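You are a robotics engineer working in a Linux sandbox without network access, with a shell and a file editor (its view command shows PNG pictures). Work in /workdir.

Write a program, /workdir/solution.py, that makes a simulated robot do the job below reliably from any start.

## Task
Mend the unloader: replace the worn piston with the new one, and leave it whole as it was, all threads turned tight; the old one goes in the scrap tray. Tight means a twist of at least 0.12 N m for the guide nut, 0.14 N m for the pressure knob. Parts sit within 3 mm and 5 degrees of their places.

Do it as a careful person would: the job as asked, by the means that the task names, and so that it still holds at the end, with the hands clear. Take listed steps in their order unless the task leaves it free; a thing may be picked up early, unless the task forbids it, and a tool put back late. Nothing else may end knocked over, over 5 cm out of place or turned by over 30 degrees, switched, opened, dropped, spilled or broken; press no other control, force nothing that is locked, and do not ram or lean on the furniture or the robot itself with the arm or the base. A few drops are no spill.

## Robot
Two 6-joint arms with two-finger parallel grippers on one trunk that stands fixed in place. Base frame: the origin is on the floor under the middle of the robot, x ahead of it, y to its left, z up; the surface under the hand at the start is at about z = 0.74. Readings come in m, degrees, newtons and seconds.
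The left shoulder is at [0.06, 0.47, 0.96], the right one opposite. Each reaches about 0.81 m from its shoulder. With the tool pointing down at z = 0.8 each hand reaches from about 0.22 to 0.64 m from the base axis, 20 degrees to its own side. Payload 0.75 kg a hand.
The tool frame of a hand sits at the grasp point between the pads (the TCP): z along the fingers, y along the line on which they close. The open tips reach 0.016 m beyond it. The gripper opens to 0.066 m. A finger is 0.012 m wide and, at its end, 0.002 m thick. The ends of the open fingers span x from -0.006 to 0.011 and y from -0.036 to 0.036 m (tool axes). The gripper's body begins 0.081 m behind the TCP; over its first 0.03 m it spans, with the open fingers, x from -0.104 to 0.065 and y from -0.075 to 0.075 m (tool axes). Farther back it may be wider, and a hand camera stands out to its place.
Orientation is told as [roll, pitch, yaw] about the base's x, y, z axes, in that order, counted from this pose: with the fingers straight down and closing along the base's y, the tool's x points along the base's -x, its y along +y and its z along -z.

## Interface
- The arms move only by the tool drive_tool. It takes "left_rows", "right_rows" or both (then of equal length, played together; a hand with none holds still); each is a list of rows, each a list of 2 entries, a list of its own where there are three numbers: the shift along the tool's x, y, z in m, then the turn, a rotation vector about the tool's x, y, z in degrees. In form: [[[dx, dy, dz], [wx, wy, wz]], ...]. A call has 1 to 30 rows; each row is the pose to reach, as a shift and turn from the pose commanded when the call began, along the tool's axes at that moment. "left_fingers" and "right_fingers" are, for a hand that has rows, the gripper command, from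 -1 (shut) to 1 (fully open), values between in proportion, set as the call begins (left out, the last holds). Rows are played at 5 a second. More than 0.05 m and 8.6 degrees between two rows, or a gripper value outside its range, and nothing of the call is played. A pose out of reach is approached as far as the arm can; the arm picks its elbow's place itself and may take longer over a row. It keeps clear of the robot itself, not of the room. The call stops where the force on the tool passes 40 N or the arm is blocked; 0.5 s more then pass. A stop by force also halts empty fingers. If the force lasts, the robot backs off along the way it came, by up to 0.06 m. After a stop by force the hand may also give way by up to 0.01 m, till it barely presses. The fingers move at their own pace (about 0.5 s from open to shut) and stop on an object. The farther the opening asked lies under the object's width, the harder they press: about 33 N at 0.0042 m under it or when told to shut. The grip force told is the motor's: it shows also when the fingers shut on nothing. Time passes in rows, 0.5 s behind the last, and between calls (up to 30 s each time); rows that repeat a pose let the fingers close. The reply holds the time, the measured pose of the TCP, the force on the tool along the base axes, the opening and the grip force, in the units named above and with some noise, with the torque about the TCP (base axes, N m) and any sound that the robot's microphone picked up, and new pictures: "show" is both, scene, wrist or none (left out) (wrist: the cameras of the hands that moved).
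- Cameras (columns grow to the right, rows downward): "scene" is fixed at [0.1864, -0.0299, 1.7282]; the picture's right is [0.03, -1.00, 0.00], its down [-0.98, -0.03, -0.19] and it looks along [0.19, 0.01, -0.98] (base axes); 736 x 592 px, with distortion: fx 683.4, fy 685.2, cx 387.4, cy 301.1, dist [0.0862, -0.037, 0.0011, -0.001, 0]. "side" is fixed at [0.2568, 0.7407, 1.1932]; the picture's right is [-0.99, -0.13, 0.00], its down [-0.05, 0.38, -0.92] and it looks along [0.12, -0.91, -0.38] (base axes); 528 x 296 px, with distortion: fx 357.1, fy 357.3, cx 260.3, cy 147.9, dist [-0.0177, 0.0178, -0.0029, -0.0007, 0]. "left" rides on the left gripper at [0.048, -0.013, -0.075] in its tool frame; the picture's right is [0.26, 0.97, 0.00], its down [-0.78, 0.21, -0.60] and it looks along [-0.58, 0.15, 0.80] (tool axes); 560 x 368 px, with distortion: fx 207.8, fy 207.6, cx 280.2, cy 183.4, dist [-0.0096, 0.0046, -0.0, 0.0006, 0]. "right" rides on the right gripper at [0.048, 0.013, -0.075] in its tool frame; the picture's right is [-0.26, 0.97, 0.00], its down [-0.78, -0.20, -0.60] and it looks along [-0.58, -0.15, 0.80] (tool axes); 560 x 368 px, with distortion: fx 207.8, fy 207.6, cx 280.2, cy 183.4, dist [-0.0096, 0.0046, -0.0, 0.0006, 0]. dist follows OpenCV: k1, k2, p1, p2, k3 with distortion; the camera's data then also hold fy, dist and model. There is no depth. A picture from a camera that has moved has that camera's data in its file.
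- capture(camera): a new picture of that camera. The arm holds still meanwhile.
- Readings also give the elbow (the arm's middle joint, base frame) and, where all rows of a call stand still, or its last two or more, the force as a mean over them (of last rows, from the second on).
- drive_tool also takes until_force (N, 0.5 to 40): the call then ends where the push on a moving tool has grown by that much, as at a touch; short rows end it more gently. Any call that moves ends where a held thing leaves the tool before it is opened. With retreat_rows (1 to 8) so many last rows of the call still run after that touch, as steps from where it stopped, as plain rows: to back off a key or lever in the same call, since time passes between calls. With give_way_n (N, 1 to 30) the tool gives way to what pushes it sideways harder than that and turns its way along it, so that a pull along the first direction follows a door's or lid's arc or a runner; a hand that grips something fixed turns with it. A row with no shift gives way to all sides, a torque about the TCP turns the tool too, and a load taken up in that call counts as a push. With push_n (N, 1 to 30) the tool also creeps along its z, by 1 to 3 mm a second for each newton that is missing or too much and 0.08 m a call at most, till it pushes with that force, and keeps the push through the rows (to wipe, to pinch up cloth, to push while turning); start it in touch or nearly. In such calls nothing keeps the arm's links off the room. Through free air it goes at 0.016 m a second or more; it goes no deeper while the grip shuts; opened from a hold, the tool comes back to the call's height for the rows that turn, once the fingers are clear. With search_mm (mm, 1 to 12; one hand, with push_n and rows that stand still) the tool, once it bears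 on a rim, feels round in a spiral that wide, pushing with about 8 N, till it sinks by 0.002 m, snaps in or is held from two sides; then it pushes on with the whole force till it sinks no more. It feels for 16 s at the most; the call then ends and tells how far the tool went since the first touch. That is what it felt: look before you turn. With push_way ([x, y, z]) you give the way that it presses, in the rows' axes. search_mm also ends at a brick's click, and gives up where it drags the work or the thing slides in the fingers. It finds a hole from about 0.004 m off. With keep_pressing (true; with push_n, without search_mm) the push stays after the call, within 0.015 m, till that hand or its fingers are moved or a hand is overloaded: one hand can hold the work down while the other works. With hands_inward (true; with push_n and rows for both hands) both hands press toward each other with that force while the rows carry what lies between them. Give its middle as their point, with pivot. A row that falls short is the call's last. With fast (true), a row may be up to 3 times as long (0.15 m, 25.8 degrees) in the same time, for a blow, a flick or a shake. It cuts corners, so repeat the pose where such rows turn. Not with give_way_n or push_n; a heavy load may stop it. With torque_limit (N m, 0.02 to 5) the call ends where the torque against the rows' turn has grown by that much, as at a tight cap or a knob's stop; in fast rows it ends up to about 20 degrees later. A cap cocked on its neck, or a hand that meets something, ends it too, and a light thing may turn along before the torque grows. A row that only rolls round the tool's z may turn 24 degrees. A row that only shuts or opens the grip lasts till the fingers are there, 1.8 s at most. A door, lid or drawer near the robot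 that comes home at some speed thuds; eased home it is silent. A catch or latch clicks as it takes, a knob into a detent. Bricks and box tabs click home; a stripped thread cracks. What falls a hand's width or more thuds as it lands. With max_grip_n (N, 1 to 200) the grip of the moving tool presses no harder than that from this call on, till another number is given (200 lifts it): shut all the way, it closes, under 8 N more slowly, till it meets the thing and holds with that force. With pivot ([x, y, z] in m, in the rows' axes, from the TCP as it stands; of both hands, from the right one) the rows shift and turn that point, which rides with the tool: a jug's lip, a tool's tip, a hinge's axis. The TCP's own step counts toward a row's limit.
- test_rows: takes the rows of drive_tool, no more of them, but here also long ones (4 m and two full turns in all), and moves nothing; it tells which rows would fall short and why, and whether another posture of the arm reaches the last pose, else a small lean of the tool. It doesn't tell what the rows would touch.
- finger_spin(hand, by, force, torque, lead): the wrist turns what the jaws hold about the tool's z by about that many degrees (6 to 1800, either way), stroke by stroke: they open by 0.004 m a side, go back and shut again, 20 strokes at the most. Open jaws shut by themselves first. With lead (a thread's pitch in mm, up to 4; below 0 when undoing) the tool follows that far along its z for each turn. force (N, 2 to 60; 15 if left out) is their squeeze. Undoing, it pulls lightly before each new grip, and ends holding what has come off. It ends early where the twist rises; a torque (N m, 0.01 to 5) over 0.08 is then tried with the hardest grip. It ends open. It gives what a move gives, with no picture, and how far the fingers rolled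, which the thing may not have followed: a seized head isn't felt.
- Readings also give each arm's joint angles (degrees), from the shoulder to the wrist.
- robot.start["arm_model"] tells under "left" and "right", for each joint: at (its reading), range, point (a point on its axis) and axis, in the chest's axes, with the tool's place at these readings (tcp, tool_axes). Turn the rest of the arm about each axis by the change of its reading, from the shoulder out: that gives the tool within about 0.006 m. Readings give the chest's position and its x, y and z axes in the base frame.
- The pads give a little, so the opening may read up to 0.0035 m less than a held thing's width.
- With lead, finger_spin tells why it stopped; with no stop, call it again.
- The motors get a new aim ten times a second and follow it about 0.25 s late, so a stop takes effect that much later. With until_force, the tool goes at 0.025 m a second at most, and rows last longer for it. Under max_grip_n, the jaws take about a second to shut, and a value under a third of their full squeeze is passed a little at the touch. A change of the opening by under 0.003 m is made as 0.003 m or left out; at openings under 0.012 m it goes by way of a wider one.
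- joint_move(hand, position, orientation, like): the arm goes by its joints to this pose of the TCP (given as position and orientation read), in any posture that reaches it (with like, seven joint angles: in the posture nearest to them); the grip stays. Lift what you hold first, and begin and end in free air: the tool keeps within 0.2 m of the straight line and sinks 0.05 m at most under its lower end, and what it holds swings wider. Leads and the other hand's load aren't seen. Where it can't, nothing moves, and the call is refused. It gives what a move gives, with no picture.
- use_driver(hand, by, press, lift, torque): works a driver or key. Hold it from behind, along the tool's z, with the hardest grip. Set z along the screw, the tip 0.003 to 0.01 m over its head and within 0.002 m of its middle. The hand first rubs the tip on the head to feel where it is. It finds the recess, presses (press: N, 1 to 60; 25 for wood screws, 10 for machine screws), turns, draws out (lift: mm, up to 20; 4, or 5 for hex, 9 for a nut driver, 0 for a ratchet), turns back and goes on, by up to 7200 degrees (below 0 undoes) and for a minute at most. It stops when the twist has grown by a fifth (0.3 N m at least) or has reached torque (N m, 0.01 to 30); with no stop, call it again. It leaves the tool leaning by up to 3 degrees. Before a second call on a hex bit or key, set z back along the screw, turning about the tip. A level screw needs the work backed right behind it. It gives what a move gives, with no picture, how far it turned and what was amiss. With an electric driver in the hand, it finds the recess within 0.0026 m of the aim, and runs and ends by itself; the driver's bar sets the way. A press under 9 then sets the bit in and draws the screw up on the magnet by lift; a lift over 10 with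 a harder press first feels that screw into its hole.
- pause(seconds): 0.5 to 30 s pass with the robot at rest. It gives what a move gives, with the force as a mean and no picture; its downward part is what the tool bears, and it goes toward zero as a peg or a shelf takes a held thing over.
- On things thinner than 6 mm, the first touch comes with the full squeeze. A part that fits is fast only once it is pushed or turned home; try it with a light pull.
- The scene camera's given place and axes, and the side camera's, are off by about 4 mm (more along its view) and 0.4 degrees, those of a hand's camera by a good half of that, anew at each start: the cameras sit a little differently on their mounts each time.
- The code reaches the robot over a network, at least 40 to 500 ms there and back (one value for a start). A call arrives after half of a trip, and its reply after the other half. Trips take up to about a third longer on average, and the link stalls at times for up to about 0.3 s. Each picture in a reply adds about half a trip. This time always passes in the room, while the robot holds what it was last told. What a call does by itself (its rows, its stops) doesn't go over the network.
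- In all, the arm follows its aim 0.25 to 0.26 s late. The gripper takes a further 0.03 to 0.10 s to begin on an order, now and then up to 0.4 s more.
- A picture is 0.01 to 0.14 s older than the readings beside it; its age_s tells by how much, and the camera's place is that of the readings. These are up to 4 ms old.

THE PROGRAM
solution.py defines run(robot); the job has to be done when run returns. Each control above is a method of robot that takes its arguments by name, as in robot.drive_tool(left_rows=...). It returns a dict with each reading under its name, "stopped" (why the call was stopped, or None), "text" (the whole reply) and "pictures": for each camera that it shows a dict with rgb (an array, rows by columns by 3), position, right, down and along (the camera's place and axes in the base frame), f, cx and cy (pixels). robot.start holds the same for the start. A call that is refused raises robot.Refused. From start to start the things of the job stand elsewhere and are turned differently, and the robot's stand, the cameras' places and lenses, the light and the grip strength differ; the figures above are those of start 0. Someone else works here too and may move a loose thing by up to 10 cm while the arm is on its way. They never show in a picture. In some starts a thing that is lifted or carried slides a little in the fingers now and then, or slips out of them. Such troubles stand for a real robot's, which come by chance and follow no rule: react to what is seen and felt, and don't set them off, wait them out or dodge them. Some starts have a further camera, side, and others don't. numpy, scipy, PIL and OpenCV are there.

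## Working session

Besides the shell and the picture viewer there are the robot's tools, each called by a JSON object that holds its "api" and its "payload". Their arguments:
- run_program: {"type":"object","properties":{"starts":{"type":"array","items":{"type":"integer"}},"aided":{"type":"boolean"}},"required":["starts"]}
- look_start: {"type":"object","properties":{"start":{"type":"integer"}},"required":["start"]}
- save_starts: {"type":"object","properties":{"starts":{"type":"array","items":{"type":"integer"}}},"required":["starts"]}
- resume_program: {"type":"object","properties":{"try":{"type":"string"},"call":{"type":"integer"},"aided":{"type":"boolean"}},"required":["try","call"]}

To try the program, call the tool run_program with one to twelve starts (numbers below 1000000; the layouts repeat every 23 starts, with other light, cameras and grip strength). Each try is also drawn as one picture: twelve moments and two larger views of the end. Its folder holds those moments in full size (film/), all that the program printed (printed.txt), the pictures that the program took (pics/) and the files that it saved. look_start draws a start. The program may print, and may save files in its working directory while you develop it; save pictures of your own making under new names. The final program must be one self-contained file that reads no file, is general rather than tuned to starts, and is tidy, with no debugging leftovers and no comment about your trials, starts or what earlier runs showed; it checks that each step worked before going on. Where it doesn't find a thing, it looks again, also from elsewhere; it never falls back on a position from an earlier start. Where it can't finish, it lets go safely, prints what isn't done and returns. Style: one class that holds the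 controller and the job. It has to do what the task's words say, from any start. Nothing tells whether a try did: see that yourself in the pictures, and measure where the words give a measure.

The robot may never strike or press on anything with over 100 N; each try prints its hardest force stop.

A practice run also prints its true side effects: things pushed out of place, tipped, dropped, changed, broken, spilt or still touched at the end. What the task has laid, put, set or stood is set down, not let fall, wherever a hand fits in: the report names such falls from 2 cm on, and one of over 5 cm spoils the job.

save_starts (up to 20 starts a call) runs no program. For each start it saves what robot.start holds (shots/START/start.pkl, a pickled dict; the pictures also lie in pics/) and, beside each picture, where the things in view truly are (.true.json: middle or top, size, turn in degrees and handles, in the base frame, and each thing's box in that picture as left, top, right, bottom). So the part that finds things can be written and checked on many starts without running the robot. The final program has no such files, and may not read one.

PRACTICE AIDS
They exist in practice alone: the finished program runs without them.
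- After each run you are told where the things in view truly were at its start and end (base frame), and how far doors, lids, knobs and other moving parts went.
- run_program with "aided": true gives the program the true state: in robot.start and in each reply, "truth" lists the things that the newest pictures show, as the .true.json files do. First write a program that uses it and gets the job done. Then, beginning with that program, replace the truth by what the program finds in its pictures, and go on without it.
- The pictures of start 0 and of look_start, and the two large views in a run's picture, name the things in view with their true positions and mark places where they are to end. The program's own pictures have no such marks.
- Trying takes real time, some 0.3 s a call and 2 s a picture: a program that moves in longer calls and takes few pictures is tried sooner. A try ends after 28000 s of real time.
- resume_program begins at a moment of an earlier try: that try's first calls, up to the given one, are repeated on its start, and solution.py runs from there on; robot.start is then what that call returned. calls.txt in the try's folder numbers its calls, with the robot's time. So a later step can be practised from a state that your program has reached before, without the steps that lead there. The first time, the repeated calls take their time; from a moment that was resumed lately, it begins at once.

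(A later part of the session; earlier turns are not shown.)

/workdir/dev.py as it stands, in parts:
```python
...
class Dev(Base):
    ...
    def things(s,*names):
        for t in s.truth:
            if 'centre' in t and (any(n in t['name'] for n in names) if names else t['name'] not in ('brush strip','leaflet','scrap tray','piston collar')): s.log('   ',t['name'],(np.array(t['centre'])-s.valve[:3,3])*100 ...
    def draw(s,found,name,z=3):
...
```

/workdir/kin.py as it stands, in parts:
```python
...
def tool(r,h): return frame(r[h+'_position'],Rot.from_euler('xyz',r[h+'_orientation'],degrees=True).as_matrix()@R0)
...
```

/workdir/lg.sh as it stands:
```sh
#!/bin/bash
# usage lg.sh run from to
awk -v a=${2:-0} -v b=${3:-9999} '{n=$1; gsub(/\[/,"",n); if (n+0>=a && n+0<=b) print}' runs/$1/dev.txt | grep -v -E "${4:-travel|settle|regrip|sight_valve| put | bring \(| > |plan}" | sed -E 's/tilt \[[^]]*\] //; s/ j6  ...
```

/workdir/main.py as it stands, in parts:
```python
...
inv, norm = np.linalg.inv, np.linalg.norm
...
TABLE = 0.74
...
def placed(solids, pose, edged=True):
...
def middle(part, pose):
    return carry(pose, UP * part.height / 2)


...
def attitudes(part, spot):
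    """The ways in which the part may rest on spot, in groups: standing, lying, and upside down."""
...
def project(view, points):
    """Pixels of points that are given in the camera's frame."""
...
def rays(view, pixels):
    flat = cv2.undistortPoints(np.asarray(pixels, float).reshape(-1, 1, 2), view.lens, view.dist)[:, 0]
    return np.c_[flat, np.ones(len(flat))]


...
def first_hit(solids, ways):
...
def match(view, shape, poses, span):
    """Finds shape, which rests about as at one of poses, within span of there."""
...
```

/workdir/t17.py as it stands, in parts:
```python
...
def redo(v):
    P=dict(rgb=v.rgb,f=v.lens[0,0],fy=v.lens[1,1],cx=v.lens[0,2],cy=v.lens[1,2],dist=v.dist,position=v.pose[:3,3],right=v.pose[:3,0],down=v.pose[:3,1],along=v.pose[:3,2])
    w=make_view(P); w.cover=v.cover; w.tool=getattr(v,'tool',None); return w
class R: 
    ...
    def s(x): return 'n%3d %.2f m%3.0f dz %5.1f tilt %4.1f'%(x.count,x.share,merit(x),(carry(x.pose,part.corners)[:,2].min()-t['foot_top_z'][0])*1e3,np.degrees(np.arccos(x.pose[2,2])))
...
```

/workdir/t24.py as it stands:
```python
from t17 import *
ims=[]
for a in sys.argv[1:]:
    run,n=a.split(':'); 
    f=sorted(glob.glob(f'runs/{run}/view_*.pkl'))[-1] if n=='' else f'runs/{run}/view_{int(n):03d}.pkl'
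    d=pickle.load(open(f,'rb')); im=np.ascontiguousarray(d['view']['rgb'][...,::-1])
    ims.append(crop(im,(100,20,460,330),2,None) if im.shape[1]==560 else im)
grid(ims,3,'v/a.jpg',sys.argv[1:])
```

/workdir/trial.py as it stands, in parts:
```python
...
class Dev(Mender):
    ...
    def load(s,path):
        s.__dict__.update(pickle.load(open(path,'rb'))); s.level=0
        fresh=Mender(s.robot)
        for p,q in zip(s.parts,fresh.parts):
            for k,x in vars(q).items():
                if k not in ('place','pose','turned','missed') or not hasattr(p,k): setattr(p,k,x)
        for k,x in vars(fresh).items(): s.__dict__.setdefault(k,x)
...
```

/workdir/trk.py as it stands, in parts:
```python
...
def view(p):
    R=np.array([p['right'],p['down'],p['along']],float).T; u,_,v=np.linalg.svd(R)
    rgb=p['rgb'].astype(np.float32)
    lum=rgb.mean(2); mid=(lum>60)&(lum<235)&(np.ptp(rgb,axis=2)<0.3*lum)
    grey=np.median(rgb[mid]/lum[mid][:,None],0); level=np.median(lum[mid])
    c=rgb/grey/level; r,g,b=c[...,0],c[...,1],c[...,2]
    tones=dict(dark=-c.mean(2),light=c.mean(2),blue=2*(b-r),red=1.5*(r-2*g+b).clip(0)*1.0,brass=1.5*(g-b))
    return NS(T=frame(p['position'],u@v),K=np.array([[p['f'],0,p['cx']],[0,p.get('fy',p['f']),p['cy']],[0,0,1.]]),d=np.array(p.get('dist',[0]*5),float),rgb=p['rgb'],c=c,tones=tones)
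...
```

```bash
cd /workdir && ./lg.sh 031_start1 520 640 "travel|settle|regrip|sight_valve| bring \(| > |lift|sink" 200 | head -50; ls runs/031_start1/*.pkl | grep state; cat t17.py | head -40; cat tools.py
```

```text
[521 1014s] check_hold (1) = fit n156 0.90 x[ 0.2 0.2 0.1 0. 0.5 -0. ] est [-181.5 37.2 42.6] yaw -77 tilt 0.9 true [-179. 34.] yaw 137.0 tilt 2 z [ 43. 111.]
[523 1016s] >> drive_tool left hand out of reach, approached as far as the arm can: row 1 (row 1: the arm would meet the robot's body; short by 0.004 m and 0.0 degrees)
[523 1017s] !! put LookupError('something is in the way of the pressure knob') tcp [-180.2 40.5 59.2] yaw -76 open 39.9/30N Fz 3
[523 1017s] !! bring LookupError('something is in the way of the pressure knob') tcp [-180.2 40.5 59.2] yaw -76 open 39.9/30N Fz 3
[525 1019s] check_hold (1) = fit n157 0.89 x[-0. 0. -0.1 -0.1 0.5 -0. ] est [-176.7 34.6 40.1] yaw -76 tilt 0.4 true [-175. 32.] yaw 138.0 tilt 1 z [ 41. 108.]
[528 1026s] survey tray [-26. 197.1] true [-26. 196.] ya pres[-174. 295.] yaw -136.0 tilt 48 z [252. 338.]; spri[-115. 83.] yaw 71.0 tilt 180 z [ 0. 32.]; guid[-383. -963.] yaw 8.0 tilt 180 z [-740. -
[528 1026s] plan (0) = left lean 42>48 yaw -113 table [320. 118. 740.] tcp [-166.2 295.8 308.6] yaw -0 open 39.9/30N Fz -2
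[531 1033s] check_hold (1) = fit n134 0.77 x[ 0.3 -0.2 -0.1 -0.2 0.1 0. ] est [-125.7 -6.1 44.9] yaw -34 tilt 0.3 true [-123. -7.] yaw -180.0 tilt 1 z [ 46. 113.]
[534 1039s] put (6) tcp [-130.4 -3.2 46.5] yaw -34 open 55.9/0N Fz -2
[537 1046s] survey tray [-25.9 197. ] true [-26. 196.] ya pres[-124. -7.] yaw 180.0 tilt 0 z [ 0. 66.]; spri[-115. 83.] yaw 71.0 tilt 180 z [ 0. 32.]; guid[-383. -963.] yaw 8.0 tilt 180 z [-740. -723.
[537 1046s] LAB knob from [-121. -51.] yaw 157.0 tilt 90 z [-8. 49.] -> [-124. -7.] yaw 180.0 tilt 0 z [ 0. 66.] calls 37
[537 1046s] plan (0) = left lean 0>0 yaw -52 valve [446. 123.9 780. ] tcp [-166.8 296.1 306.4] yaw -0 open 55.9/0N Fz -2
[539 1052s] locate (1) est [-39.8 -94. -0. ] yaw 0 tilt 0.0 true [-39. -94.] yaw 138.0 tilt 0 z [ 0. 64.]
[539 1052s] plan (0) = left lean 0>0 yaw -52 valve [446. 123.9 780. ] tcp [-37.7 -90.3 88.4] yaw -52 open 24.9/0N Fz 0
[545 1060s] check_hold (1) = fit n32 0.50 x[-0.8 -0.1 -0. 0. -0. 0. ] est [-40.8 -93.7 -0. ] yaw -52 tilt 0.2 true [-40. -95.] yaw 138.0 tilt 0 z [ 0. 64.]
[547 1062s] check_hold (1) = fit n43 0.68 x[ 0.6 -0.1 -1.5 0.2 -0.3 0. ] est [-40.8 -94.1 27.6] yaw -52 tilt 0.3 true [-40. -94.] yaw 138.0 tilt 0 z [29. 93.]
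[547 1062s] pick new piston tcp [-40.1 -94.4 75.6] yaw -52 open 8.7/30N Fz -1
[549 1067s] ## DROP new piston foot [-20. -41.9 74. ]
[551 1069s] !! insert LookupError('the new piston slipped out of the fingers') tcp [-17.2 -42.3 122.2] yaw -43 open 0.0/23N Fz -1
[551 1069s] !! put LookupError('the new piston slipped out of the fingers') tcp [-17.2 -42.3 122.2] yaw -43 open 0.0/23N Fz -1
[551 1069s] !! bring LookupError('the new piston slipped out of the fingers') tcp [-17.2 -42.3 122.2] yaw -43 open 0.0/23N Fz -1
[554 1075s] survey tray [-25.9 197. ] true [-26. 196.] ya pres[-131. -7.] yaw -176.0 tilt 0 z [ 0. 66.]; spri[-115. 83.] yaw 71.0 tilt 180 z [ 0. 32.]; guid[-383. -963.] yaw 8.0 tilt 180 z [-740. -723
[558 1084s] examine (4) = False est [-21. -42.4 74.3] yaw -43 tilt 3.5 true [-102. -10.] yaw 1.0 tilt 95 z [-6. 21.]
[562 1091s] examine (4) = False est [-21. -42.4 74.3] yaw -43 tilt 3.5 true [-102. -10.] yaw 1.0 tilt 95 z [-6. 21.]
[566 1099s] examine (4) = False est [-21. -42.4 74.3] yaw -43 tilt 3.5 true [-102. -10.] yaw 1.0 tilt 95 z [-6. 21.]
[570 1107s] examine (4) = False est [-21. -42.4 74.3] yaw -43 tilt 3.5 true [-102. -10.] yaw 1.0 tilt 95 z [-6. 21.]
[574 1114s] examine (4) = False est [-21. -42.4 74.3] yaw -43 tilt 3.5 true [-102. -10.] yaw 1.0 tilt 95 z [-6. 21.]
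[578 1122s] examine (4) = False est [-21. -42.4 74.3] yaw -43 tilt 3.5 true [-102. -10.] yaw 1.0 tilt 95 z [-6. 21.]
[582 1131s] examine (4) = True est [-17.5 15.4 8. ] yaw 0 tilt 0.0 true [-102. -10.] yaw 1.0 tilt 95 z [-6. 21.]
[582 1131s] search (28) est [-17.5 15.4 8. ] yaw 0 tilt 0.0 true [-102. -10.] yaw 1.0 tilt 95 z [-6. 21.]
[582 1131s] plan (0) = left lean 0>0 yaw -42 table [328. 22. 740.] tcp [-85.1 6.3 101.4] yaw 5 open 65.5/0N Fz 0
[584 1135s] !! locate LookupError('the new piston is not where it was') tcp [-18.2 16.8 102.5] yaw -42 open 25.6/0N Fz 0
[584 1135s] !! bring LookupError('the new piston is not where it was') tcp [-18.2 16.8 102.5] yaw -42 open 25.6/0N Fz 0
[586 1140s] survey tray [-25.9 196.9] true [-26. 196.] ya pres[-131. -7.] yaw -176.0 tilt 0 z [ 0. 66.]; spri[-115. 83.] yaw 71.0 tilt 180 z [ 0. 32.]; guid[-383. -963.] yaw 8.0 tilt 180 z [-740. -723
[590 1149s] examine (4) = False est [-17.5 15.4 8. ] yaw 0 tilt 0.0 true [-102. -10.] yaw 1.0 tilt 95 z [-6. 21.]
[594 1156s] examine (4) = False est [-17.5 15.4 8. ] yaw 0 tilt 0.0 true [-102. -10.] yaw 1.0 tilt 95 z [-6. 21.]
[598 1164s] examine (4) = False est [-17.5 15.4 8. ] yaw 0 tilt 0.0 true [-102. -10.] yaw 1.0 tilt 95 z [-6. 21.]
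[602 1172s] examine (4) = False est [-17.5 15.4 8. ] yaw 0 tilt 0.0 true [-102. -10.] yaw 1.0 tilt 95 z [-6. 21.]
[606 1180s] examine (4) = False est [-17.5 15.4 8. ] yaw 0 tilt 0.0 true [-102. -10.] yaw 1.0 tilt 95 z [-6. 21.]
[608 1184s] examine (2) = True est [39.7 -2.4 17.4] yaw 94 tilt 88.7 true [-102. -10.] yaw 1.0 tilt 95 z [-6. 21.]
[608 1184s] search (22) est [39.7 -2.4 17.4] yaw 94 tilt 88.7 true [-102. -10.] yaw 1.0 tilt 95 z [-6. 21.]
[608 1184s] plan (0) = left lean 18>10 yaw -87 table [489.5 -3.4 748.7] tcp [-16. 87.1 99.9] yaw -35 open 65.5/0N Fz 0
[611 1190s] locate (1) est [ 40.8 -15.9 17.4] yaw 91 tilt 88.8 true [-102. -10.] yaw 1.0 tilt 95 z [-6. 21.]
[611 1190s] plan (0) = left lean 20>20 yaw -90 table [489.5 -3.4 748.7] tcp [34.3 52. 56.9] yaw -87 open 18.6/0N Fz 0
[615 1197s] !! locate LookupError('the new piston is not where it was') tcp [40.5 40.8 60.2] yaw -89 open 18.6/0N Fz 0
[615 1197s] !! bring LookupError('the new piston is not where it was') tcp [40.5 40.8 60.2] yaw -89 open 18.6/0N Fz 0
[618 1204s] survey tray [-25.9 196.9] true [-26. 196.] ya pres[-131. -7.] yaw -176.0 tilt 0 z [ 0. 66.]; spri[-115. 83.] yaw 71.0 tilt 180 z [ 0. 32.]; guid[-383. -963.] yaw 8.0 tilt 180 z [-740. -723
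[620 1209s] examine (2) = True est [-96.6 19.6 8.7] yaw -108 tilt 89.4 true [-102. -10.] yaw 1.0 tilt 95 z [-6. 21.]
[620 1209s] search (2) est [-96.6 19.6 8.7] yaw -108 tilt 89.4 true [-102. -10.] yaw 1.0 tilt 95 z [-6. 21.]
[620 1209s] !! plan RuntimeError('no hand can take the new piston to the table') tcp [-123.6 44.5 97.5] yaw -50 open 65.5/0N Fz -1
runs/031_start1/state_123_bring_guidenut.pkl
runs/031_start1/state_123_lab_nut.pkl
runs/031_start1/state_138_lost_nut.pkl
runs/031_start1/state_406_bring_spring.pkl
runs/031_start1/state_406_lab_spring.pkl
runs/031_start1/state_431_lost_spring.pkl
runs/031_start1/state_439_bring_spring.pkl
runs/031_start1/state_445_bring_spring.pkl
runs/031_start1/state_486_bring_pressureknob.pkl
runs/031_start1/state_486_lab_knob.pkl
runs/031_start1/state_503_lost_knob.pkl
runs/031_start1/state_505_bring_pressureknob.pkl
runs/031_start1/state_528_bring_pressureknob.pkl
runs/031_start1/state_537_bring_newpiston.pkl
runs/031_start1/state_537_lab_new.pkl
runs/031_start1/state_554_lost_new.pkl
runs/031_start1/state_582_bring_newpiston.pkl
runs/031_start1/state_586_bring_newpiston.pkl
runs/031_start1/state_618_bring_newpiston.pkl
runs/031_start1/state_620_bring_spring.pkl
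runs/031_start1/state_620_lab_spring.pkl
runs/031_start1/state_640_lost_spring.pkl
runs/031_start1/state_652_bring_spring.pkl
runs/031_start1/state_664_bring_spring.pkl
runs/031_start1/state_692_bring_pressureknob.pkl
runs/031_start1/state_692_lab_knob.pkl
runs/031_start1/state_707_lost_knob.pkl
runs/031_start1/state_709_bring_pressureknob.pkl
from tools import grid,pickle,crop,glob,pic
from main import *
from t13 import draw
import main,sys
np.set_printoptions(precision=1,suppress=True,linewidth=200)
def redo(v):
    P=dict(rgb=v.rgb,f=v.lens[0,0],fy=v.lens[1,1],cx=v.lens[0,2],cy=v.lens[1,2],dist=v.dist,position=v.pose[:3,3],right=v.pose[:3,0],down=v.pose[:3,1],along=v.pose[:3,2])
    w=make_view(P); w.cover=v.cover; w.tool=getattr(v,'tool',None); return w
class R: 
    start=pickle.load(open('shots/0/start.pkl','rb'))
M=Mender(R)
def cases(pat):
  for f in sorted(glob.glob(f'runs/{pat}/view_*.pkl')):
    d=pickle.load(open(f,'rb')); v=Record(**d['view'])
    if v.rgb.shape[1]!=560 or not d['truth']: continue
    h=[p for p in d['parts'] if p[1]=='hand']
    if not h: continue
    part=[p for p in M.parts if p.name==h[0][0]][0]
    t=[t for t in d['truth'] if 'centre' in t and part.name in t['name']]
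    if not t: continue
    yield f,redo(v),part,h[0][3],t[0],d
if __name__=='__main__':
  for f,view,part,hold,t,d in cases(sys.argv[1]):
    pose=view.tool@hold
    if t['foot_top_z'][0]<TABLE+.004: continue
    a=fit(view,part.shape,pose,[0.7 * MM, 0.5 * MM, 2 * MM, 0.3 * DEG, 0.7 * DEG, 1e-5])
    pads=view.tool@frame(UP*PAD)
    poses=[shifted(pads @ frame(axes=spin([0, swing * DEG, 0])) @ inv(pads) @ pose, -UP * slide * MM) for slide in range(0, int((part.height - part.pad + PAD) / MM) + 1, 3) for swing in range(-18, 19, 6)]
    nudges = np.array([frame(view.pose[:3, :3].T @ view.tool[:3, 0] * x * MM) for x in range(-4, 5)])
    b=max((fit(view, part.shape, g, [2 * MM, 0.5 * MM, 3 * MM, 0.3 * DEG, 4 * DEG, 1e-5]) for g in best_guesses(view, part.shape, poses, nudges, 3)),key=merit)
    def s(x): return 'n%3d %.2f m%3.0f dz %5.1f tilt %4.1f'%(x.count,x.share,merit(x),(carry(x.pose,part.corners)[:,2].min()-t['foot_top_z'][0])*1e3,np.degrees(np.arccos(x.pose[2,2])))
    print(f[5:-4].replace('start','').replace('/view',''),part.name[:5],'z%3.0f t%2d'%((t['foot_top_z'][0]-TABLE)*1e3,t['tilt']),'|',s(a),'|',s(b),'SW' if a.share<.85 and merit(b)>1.3*merit(a)+2 else '')
import numpy as np, cv2, json, pickle, glob, os
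def load(p):
    return cv2.imread(p)
def crop(p, box, s, out, interp=cv2.INTER_CUBIC):
    im=cv2.imread(p) if isinstance(p,str) else p
    x0,y0,x1,y1=box
    c=im[max(0,y0):y1,max(0,x0):x1]
    c=cv2.resize(c,None,fx=s,fy=s,interpolation=interp)
    if out: cv2.imwrite(out,c)
    return c
def grid(ims, n, out, labels=None):
    h=max(i.shape[0] for i in ims); w=max(i.shape[1] for i in ims)
    rows=(len(ims)+n-1)//n
    G=np.zeros((rows*h,n*w,3),np.uint8)
    for k,i in enumerate(ims):
        r,c=divmod(k,n)
        G[r*h:r*h+i.shape[0],c*w:c*w+i.shape[1]]=i
        if labels: cv2.putText(G,str(labels[k]),(c*w+4,r*h+16),cv2.FONT_HERSHEY_SIMPLEX,0.55,(0,255,255),2)
    cv2.imwrite(out,G)
from scipy.spatial.transform import Rotation as Rot
np.set_printoptions(precision=4,suppress=True,linewidth=200)
R0=np.diag([-1.,1,-1])
class Cam:
    def __init__(s,p):
        s.p=np.array(p['position'],float); R=np.array([p['right'],p['down'],p['along']],float).T
        u,_,v=np.linalg.svd(R); s.R=u@v
        s.K=np.array([[p['f'],0,p['cx']],[0,p.get('fy',p['f']),p['cy']],[0,0,1.]]); s.d=np.array(p.get('dist',[0]*5),float)
        s.rgb=p.get('rgb')
    def proj(s,X):
        X=(np.asarray(X,float).reshape(-1,3)-s.p)@s.R
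        return cv2.projectPoints(X,np.zeros(3),np.zeros(3),s.K,s.d)[0][:,0]
    def ray(s,uv):
        n=cv2.undistortPoints(np.asarray(uv,float).reshape(-1,1,2),s.K,s.d)[:,0]
        return np.c_[n,np.ones(len(n))]@s.R.T
    def at(s,uv,z):
        r=s.ray(uv); return s.p+r*((z-s.p[2])/r[:,2])[:,None]
    def ortho(s,c,z,half,res=0.0004):
        g=np.arange(-half,half,res); Y,X=np.meshgrid(-g,-g)
        P=np.stack([X+c[0],Y+c[1],np.full_like(X,z)],-1)
        uv=s.proj(P).reshape(len(g),len(g),2).astype(np.float32)
        return cv2.remap(s.rgb,uv[...,0],uv[...,1],cv2.INTER_CUBIC)
def start(i): return pickle.load(open(f'/workdir/shots/{i}/start.pkl','rb'))
def truth(i):
    T={}
    for f in glob.glob(f'/workdir/shots/{i}/pics/*.true.json'):
        for t in json.load(open(f))['things']:
            if 'centre' in t: T[t['name']]=t
    return T
def pic(f):
    p=json.load(open(f[:-4]+'.json')); p['rgb']=cv2.imread(f)[...,::-1].copy(); return p
def plot(series,W=700,H=400,title=''):
    im=np.full((H,W,3),255,np.uint8)
    X=np.concatenate([np.asarray(s[0],float) for s in series]); Y=np.concatenate([np.asarray(s[1],float) for s in series])
    x0,x1,y0,y1=X.min(),X.max()+1e-9,Y.min(),Y.max()+1e-9
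    f=lambda x,y:(int(50+(x-x0)/(x1-x0)*(W-60)),int(H-25-(y-y0)/(y1-y0)*(H-45)))
    for t in np.linspace(0,1,6):
        y=y0+t*(y1-y0); cv2.line(im,f(x0,y),f(x1,y),(225,225,225)); cv2.putText(im,'%.2f'%y,(0,f(x0,y)[1]),0,.38,(0,0,0))
        x=x0+t*(x1-x0); cv2.line(im,f(x,y0),f(x,y1),(225,225,225)); cv2.putText(im,'%.2f'%x,(f(x,y0)[0]-15,H-8),0,.38,(0,0,0))
    cols=[(0,0,200),(200,0,0),(0,150,0),(0,140,255),(150,0,150),(100,100,0),(0,0,0)]
    for i,s in enumerate(series):
        P=[f(x,y) for x,y in zip(s[0],s[1])]
        if len(s)<3:
            for a,b in zip(P,P[1:]): cv2.line(im,a,b,cols[i%7],1,cv2.LINE_AA)
        for p in P: cv2.circle(im,p,2,cols[i%7],-1)
    cv2.putText(im,title,(60,14),0,.5,(0,0,0)); return im
def section(view,base,zr=(30,115),half=30,res=0.125):
    import core
    c=view.pose[:3,3]-base; u=np.array([-c[1],c[0],0]); u/=np.linalg.norm(u)
    a=np.arange(-half,half,res); z=np.arange(zr[1],zr[0],-res); A,Z=np.meshgrid(a,z)
    P=base+(A[...,None]*u+Z[...,None]*np.array([0,0,1]))*1e-3
    uv=core.project(view,core.carry(np.linalg.inv(view.pose),P.reshape(-1,3))).reshape(*A.shape,2).astype(np.float32)
    im=cv2.remap(np.ascontiguousarray(view.rgb[...,::-1]),uv[...,0],uv[...,1],cv2.INTER_CUBIC)
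    for zz in range(int(np.ceil(zr[0]/5)*5),zr[1],5):
        y=int((zr[1]-zz)/res); cv2.line(im,(0,y),(25,y),(0,255,255)); cv2.putText(im,str(zz),(27,y+4),0,.4,(0,255,255))
        for aa in range(-25,26,5): cv2.circle(im,(int((aa+half)/res),y),1,(255,255,0) if aa else (0,0,255),-1)
    return im
```

```bash
cd /workdir && ls runs/031_start1/view_5[5-9]* runs/031_start1/view_6[0-2]* | tr '\n' ' ' && python t24.py 031_start1:554 031_start1:556 031_start1:558 031_start1:564 031_start1:580 031_start1:620
```

```text
runs/031_start1/view_554.pkl runs/031_start1/view_556.pkl runs/031_start1/view_558.pkl runs/031_start1/view_560.pkl runs/031_start1/view_562.pkl runs/031_start1/view_564.pkl runs/031_start1/view_566.pkl runs/031_start1/view_568.pkl runs/031_start1/view_570.pkl runs/031_start1/view_572.pkl runs/031_start1/view_574.pkl runs/031_start1/view_576.pkl runs/031_start1/view_578.pkl runs/031_start1/view_580.pkl runs/031_start1/view_582.pkl runs/031_start1/view_584.pkl runs/031_start1/view_586.pkl runs/031_start1/view_588.pkl runs/031_start1/view_590.pkl runs/031_start1/view_592.pkl runs/031_start1/view_594.pkl runs/031_start1/view_596.pkl runs/031_start1/view_598.pkl runs/031_start1/view_600.pkl runs/031_start1/view_602.pkl runs/031_start1/view_604.pkl runs/031_start1/view_606.pkl runs/031_start1/view_608.pkl runs/031_start1/view_611.pkl runs/031_start1/view_615.pkl runs/031_start1/view_618.pkl runs/031_start1/view_620.pkl runs/031_start1/view_623.pkl runs/031_start1/view_629.pkl 
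```

View /workdir/v/a.jpg

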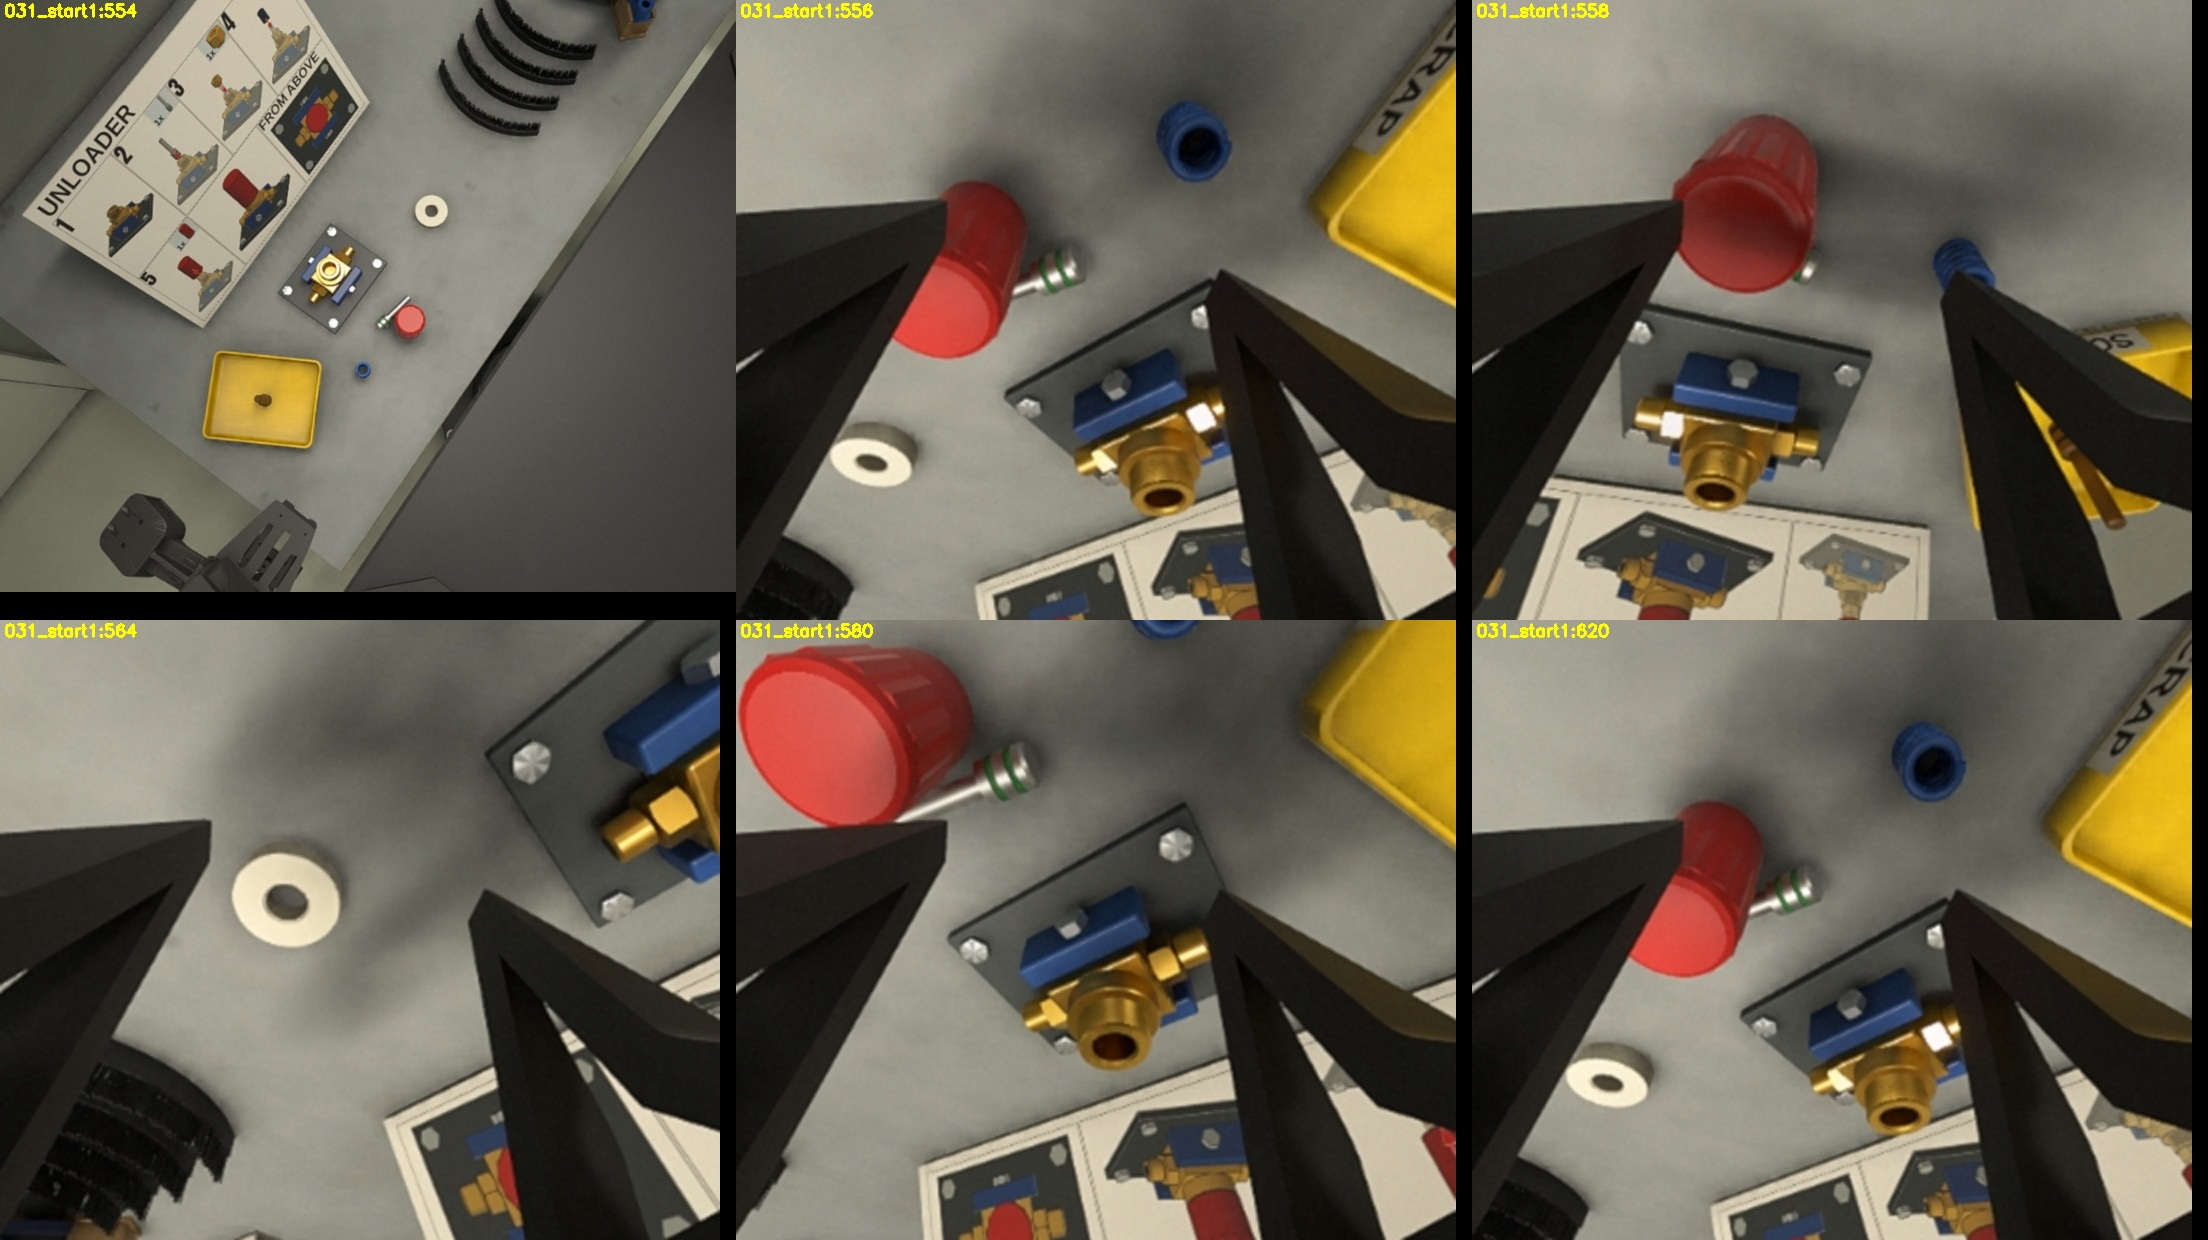

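```bash
cd /workdir && cat t22.py && cat > t28.py <<'EOF'
# statistics of examine-type matches on piston views: true vs false positives
from t17 import *
import itertools
def tint(view,part,pose):
    own=placed([s for s in part.shape if s.tone==part.tone],inv(view.pose)@pose)
    px=project(view,np.concatenate([s.corners for s in own]))
    lo,hi=px.min(0).clip(0),px.max(0).clip(0,[559,367])
    P=np.mgrid[lo[0]:hi[0],lo[1]:hi[1]].reshape(2,-1).T
    if not len(P): return 0,0
    hit=first_hit(own+view.cover,rays(view,P)); P=P[(hit>=0)&(hit<len(own))]
    if not len(P): return 0,0
    val=map_coordinates(view.tones[part.tone],P.T[::-1],order=1)
    return len(P),np.percentile(val,75)
rng=np.random.default_rng(0)
for f in sorted(glob.glob(sys.argv[1])):
    d=pickle.load(open(f,'rb')); v=Record(**d['view'])
    if v.rgb.shape[1]!=560 or not d['truth'] or d['valve'] is None: continue
    part=getattr(M,sys.argv[2]); st=[p for p in d['parts'] if p[0]==part.name][0]
    if st[1]!='lost' or len(v.cover)<5: continue
    v=redo(v); t=[t for t in d['truth'] if 'centre' in t and part.name in t['name']]
    k=[x for x in d['truth'] if x['name']=='piston collar']
    way=v.tool[:3,0]*[1,1,0]; spot=np.r_[(v.tool[:3,3]-way/norm(way)*.035)[:2],TABLE]
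    out=[]
    for poses in attitudes(part,spot):
        x=match(v,part.shape,poses,.036); n,val=tint(v,part,x.pose)
        err=norm(middle(part,x.pose)[:2]-t[0]['centre'][:2])*1e3 if t else -1
        out.append('n%3d %.2f tint %4d %.2f err %3.0f'%(x.count,x.share,n,val,err))
    print(f[5:-4].replace('start','').replace('/view',''),'tilt',t[0]['tilt'] if t else None,' | '.join(out))
EOF
python t28.py 'runs/031_start1/view_[56]*.pkl' new; python t28.py 'runs/02[3-8]*/view_0[12]*.pkl' new
```

```text
from t20 import *
import time
from tools import *
ims=[];labels=[]
rng=np.random.default_rng(int(sys.argv[2]) if len(sys.argv)>2 else 0)
def sim(M,part,place):
    seq=[]
    for _ in range(6):
        try: m=M.plan(part,place)
        except RuntimeError: return seq+['FAIL']
        pass
        seq.append('%s%.0f>%.0f'%(m.hand[0],np.degrees(np.arccos(-m.grasp[2,2])),np.degrees(m.lean))+'/%.0f'%((m.opening-m.girth)*1e3))
        p=m.pose; part.pose=upright(p[:3,3]+np.r_[rng.normal(0,.002,2),0],rng.normal(0,4*DEG))@frame(-p[:3,3])@p
        if m.place==place: return seq
    return seq+['LOOP']
for path in sorted(glob.glob(sys.argv[1])):
    M=restore(path); M.held=None
    M.strange=~M.bare&~grown(hidden(M.scene,M.things()),5*MM)
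    for p in M.parts:
        if p.place=='table': M.strange&=~grown(hidden(M.scene,placed(p.shape,p.pose)),12*MM)
    bulky=grown(depth(M.strange)>5*MM,6*MM)&M.strange; M.ground=np.clip(1.5*depth(bulky),0.04,0.27).astype(np.float32)*bulky
    out=[]
    for part in (M.nut,M.spring,M.knob,M.new):
        keep=(part.place,part.pose)
        for k in range(6):
            low=M.heights(part,1,0)<.01; free=low&(distances(M.valve[:3,3])<.17)&(GRID[...,0]<M.valve[0,3]+.04)
            while True:
                spot=GRID[free][rng.integers(free.sum())]; spot=spot+UP*read_map(M.heights(part,1,0),spot)
                g=attitudes(part,spot); g=g[2] if len(g)>2 and k==0 else g[0] if k==1 else g[1]
                part.place,part.pose='table',g[rng.integers(len(g))]
                if low[relief(placed(part.shape,part.pose))>0].all(): break
            t=time.time(); p0=part.pose; r=sim(M,part,'valve'); out.append(len(r))
            if r[-1] in('FAIL','LOOP'):
                im=chart(M,part,''); im=np.ascontiguousarray(im)
                for pp,col in ((p0,(255,0,255)),(part.pose,(0,0,0))):
                    a,b=[(599-int(c[1]),349-int(c[0])) for c in cells(carry(pp,[[0,0,0],[0,0,part.height]]))]; cv2.arrowedLine(im,a,b,col,2)
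                c=cells(M.valve[:3,3]); ims.append(crop(im,(599-c[1]-150,349-c[0]-90,599-c[1]+150,349-c[0]+140),1.3,None)); labels.append(part.name[:6]+r[-1])
            if r[-1] in('FAIL','LOOP') or time.time()-t>25: print('  ',part.name,(spot-M.valve[:3,3])[:2]*1e3,r,'%.0fs'%(time.time()-t))
        part.place,part.pose=keep
    print(path,out)
grid(ims[:15],5,'v/a.png',labels)
031_1_556 tilt 95 n 21 0.23 tint  369 0.44 err  15 | n 25 0.54 tint    0 0.00 err  12
031_1_558 tilt 95 n 12 0.17 tint  202 0.00 err  39 | n 29 0.42 tint   84 0.01 err  47
031_1_560 tilt 95 n 11 0.20 tint  243 0.05 err   6 | n 29 0.76 tint    0 0.00 err  14
031_1_562 tilt 95 n 27 0.31 tint  333 0.01 err  52 | n 22 0.31 tint  242 0.01 err  62
031_1_564 tilt 95 n 19 0.21 tint  406 0.00 err 150 | n 22 0.23 tint  270 0.00 err 169
031_1_566 tilt 95 n 15 0.17 tint  424 0.00 err 150 | n 14 0.18 tint  286 0.00 err 185
031_1_568 tilt 95 n 16 0.29 tint  102 0.00 err  36 | n 21 0.30 tint  461 0.00 err  36
031_1_570 tilt 95 n 17 0.20 tint  357 0.00 err  28 | n 24 0.29 tint  334 0.00 err  27
031_1_572 tilt 95 n 15 0.37 tint   57 0.00 err 113 | n 12 0.16 tint  296 0.01 err 104
031_1_574 tilt 95 n 20 0.24 tint  423 0.03 err  81 | n  7 0.41 tint    0 0.00 err 104
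031_1_576 tilt 95 n 18 0.23 tint  337 0.01 err 155 | n 27 0.38 tint  242 0.02 err 150
031_1_578 tilt 95 n 20 0.24 tint  369 0.03 err 155 | n  1 0.03 tint    0 0.00 err 117
031_1_580 tilt 95 n 19 0.56 tint    0 0.00 err  90 | n 29 0.41 tint  290 0.00 err  63
031_1_582 tilt 95 n 18 0.60 tint    0 0.00 err  98 | n  6 0.21 tint  140 0.01 err  85
031_1_588 tilt 95 n 21 0.24 tint  375 0.44 err  13 | n 20 0.61 tint  293 0.69 err   7
031_1_590 tilt 95 n 11 0.18 tint  122 0.00 err  33 | n 30 0.42 tint  215 0.01 err  45
031_1_592 tilt 95 n 14 0.31 tint  184 0.00 err   4 | n 27 0.49 tint  284 0.24 err   4
031_1_594 tilt 95 n 14 0.23 tint  151 0.00 err  34 | n 20 0.29 tint  237 0.01 err  58
031_1_596 tilt 95 n 18 0.20 tint  407 0.00 err 149 | n 22 0.24 tint  267 0.00 err 170
031_1_598 tilt 95 n 18 0.20 tint  423 0.00 err 150 | n 13 0.16 tint  280 0.00 err 186
031_1_600 tilt 95 n 12 0.20 tint  131 0.01 err  36 | n 11 0.30 tint    0 0.00 err  51
031_1_602 tilt 95 n 22 0.25 tint  445 0.00 err  41 | n 27 0.29 tint  295 0.00 err  31
031_1_604 tilt 95 n  6 0.75 tint    0 0.00 err 113 | n 26 0.46 tint   84 0.01 err 154
031_1_606 tilt 95 n 11 0.69 tint    0 0.00 err 112 | n 22 0.52 tint   72 0.01 err 154
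031_1_608 tilt 95 n 21 0.28 tint  287 0.01 err 157 | n 42 0.39 tint  319 0.01 err 110
031_1_620 tilt 95 n 23 0.26 tint  369 0.50 err  16 | n 22 0.69 tint    0 0.00 err  16
023_3_015 tilt 0 n 75 0.84 tint  387 0.15 err   2 | n 31 0.43 tint  370 0.08 err  11
023_5_015 tilt 0 n 80 0.85 tint  412 0.33 err   6 | n 38 0.45 tint  283 0.00 err  31
026_1_016 tilt 0 n 69 0.78 tint  382 0.22 err   8 | n 33 0.50 tint  372 0.22 err  19
026_7_015 tilt 0 n 68 0.78 tint  364 0.21 err   7 | n 29 0.41 tint  353 0.19 err  13
028_1_016 tilt 0 n 69 0.78 tint  383 0.26 err   8 | n 32 0.48 tint  371 0.26 err  20
028_7_015 tilt 0 n 67 0.76 tint  378 0.20 err   7 | n 31 0.44 tint  356 0.16 err  11
```

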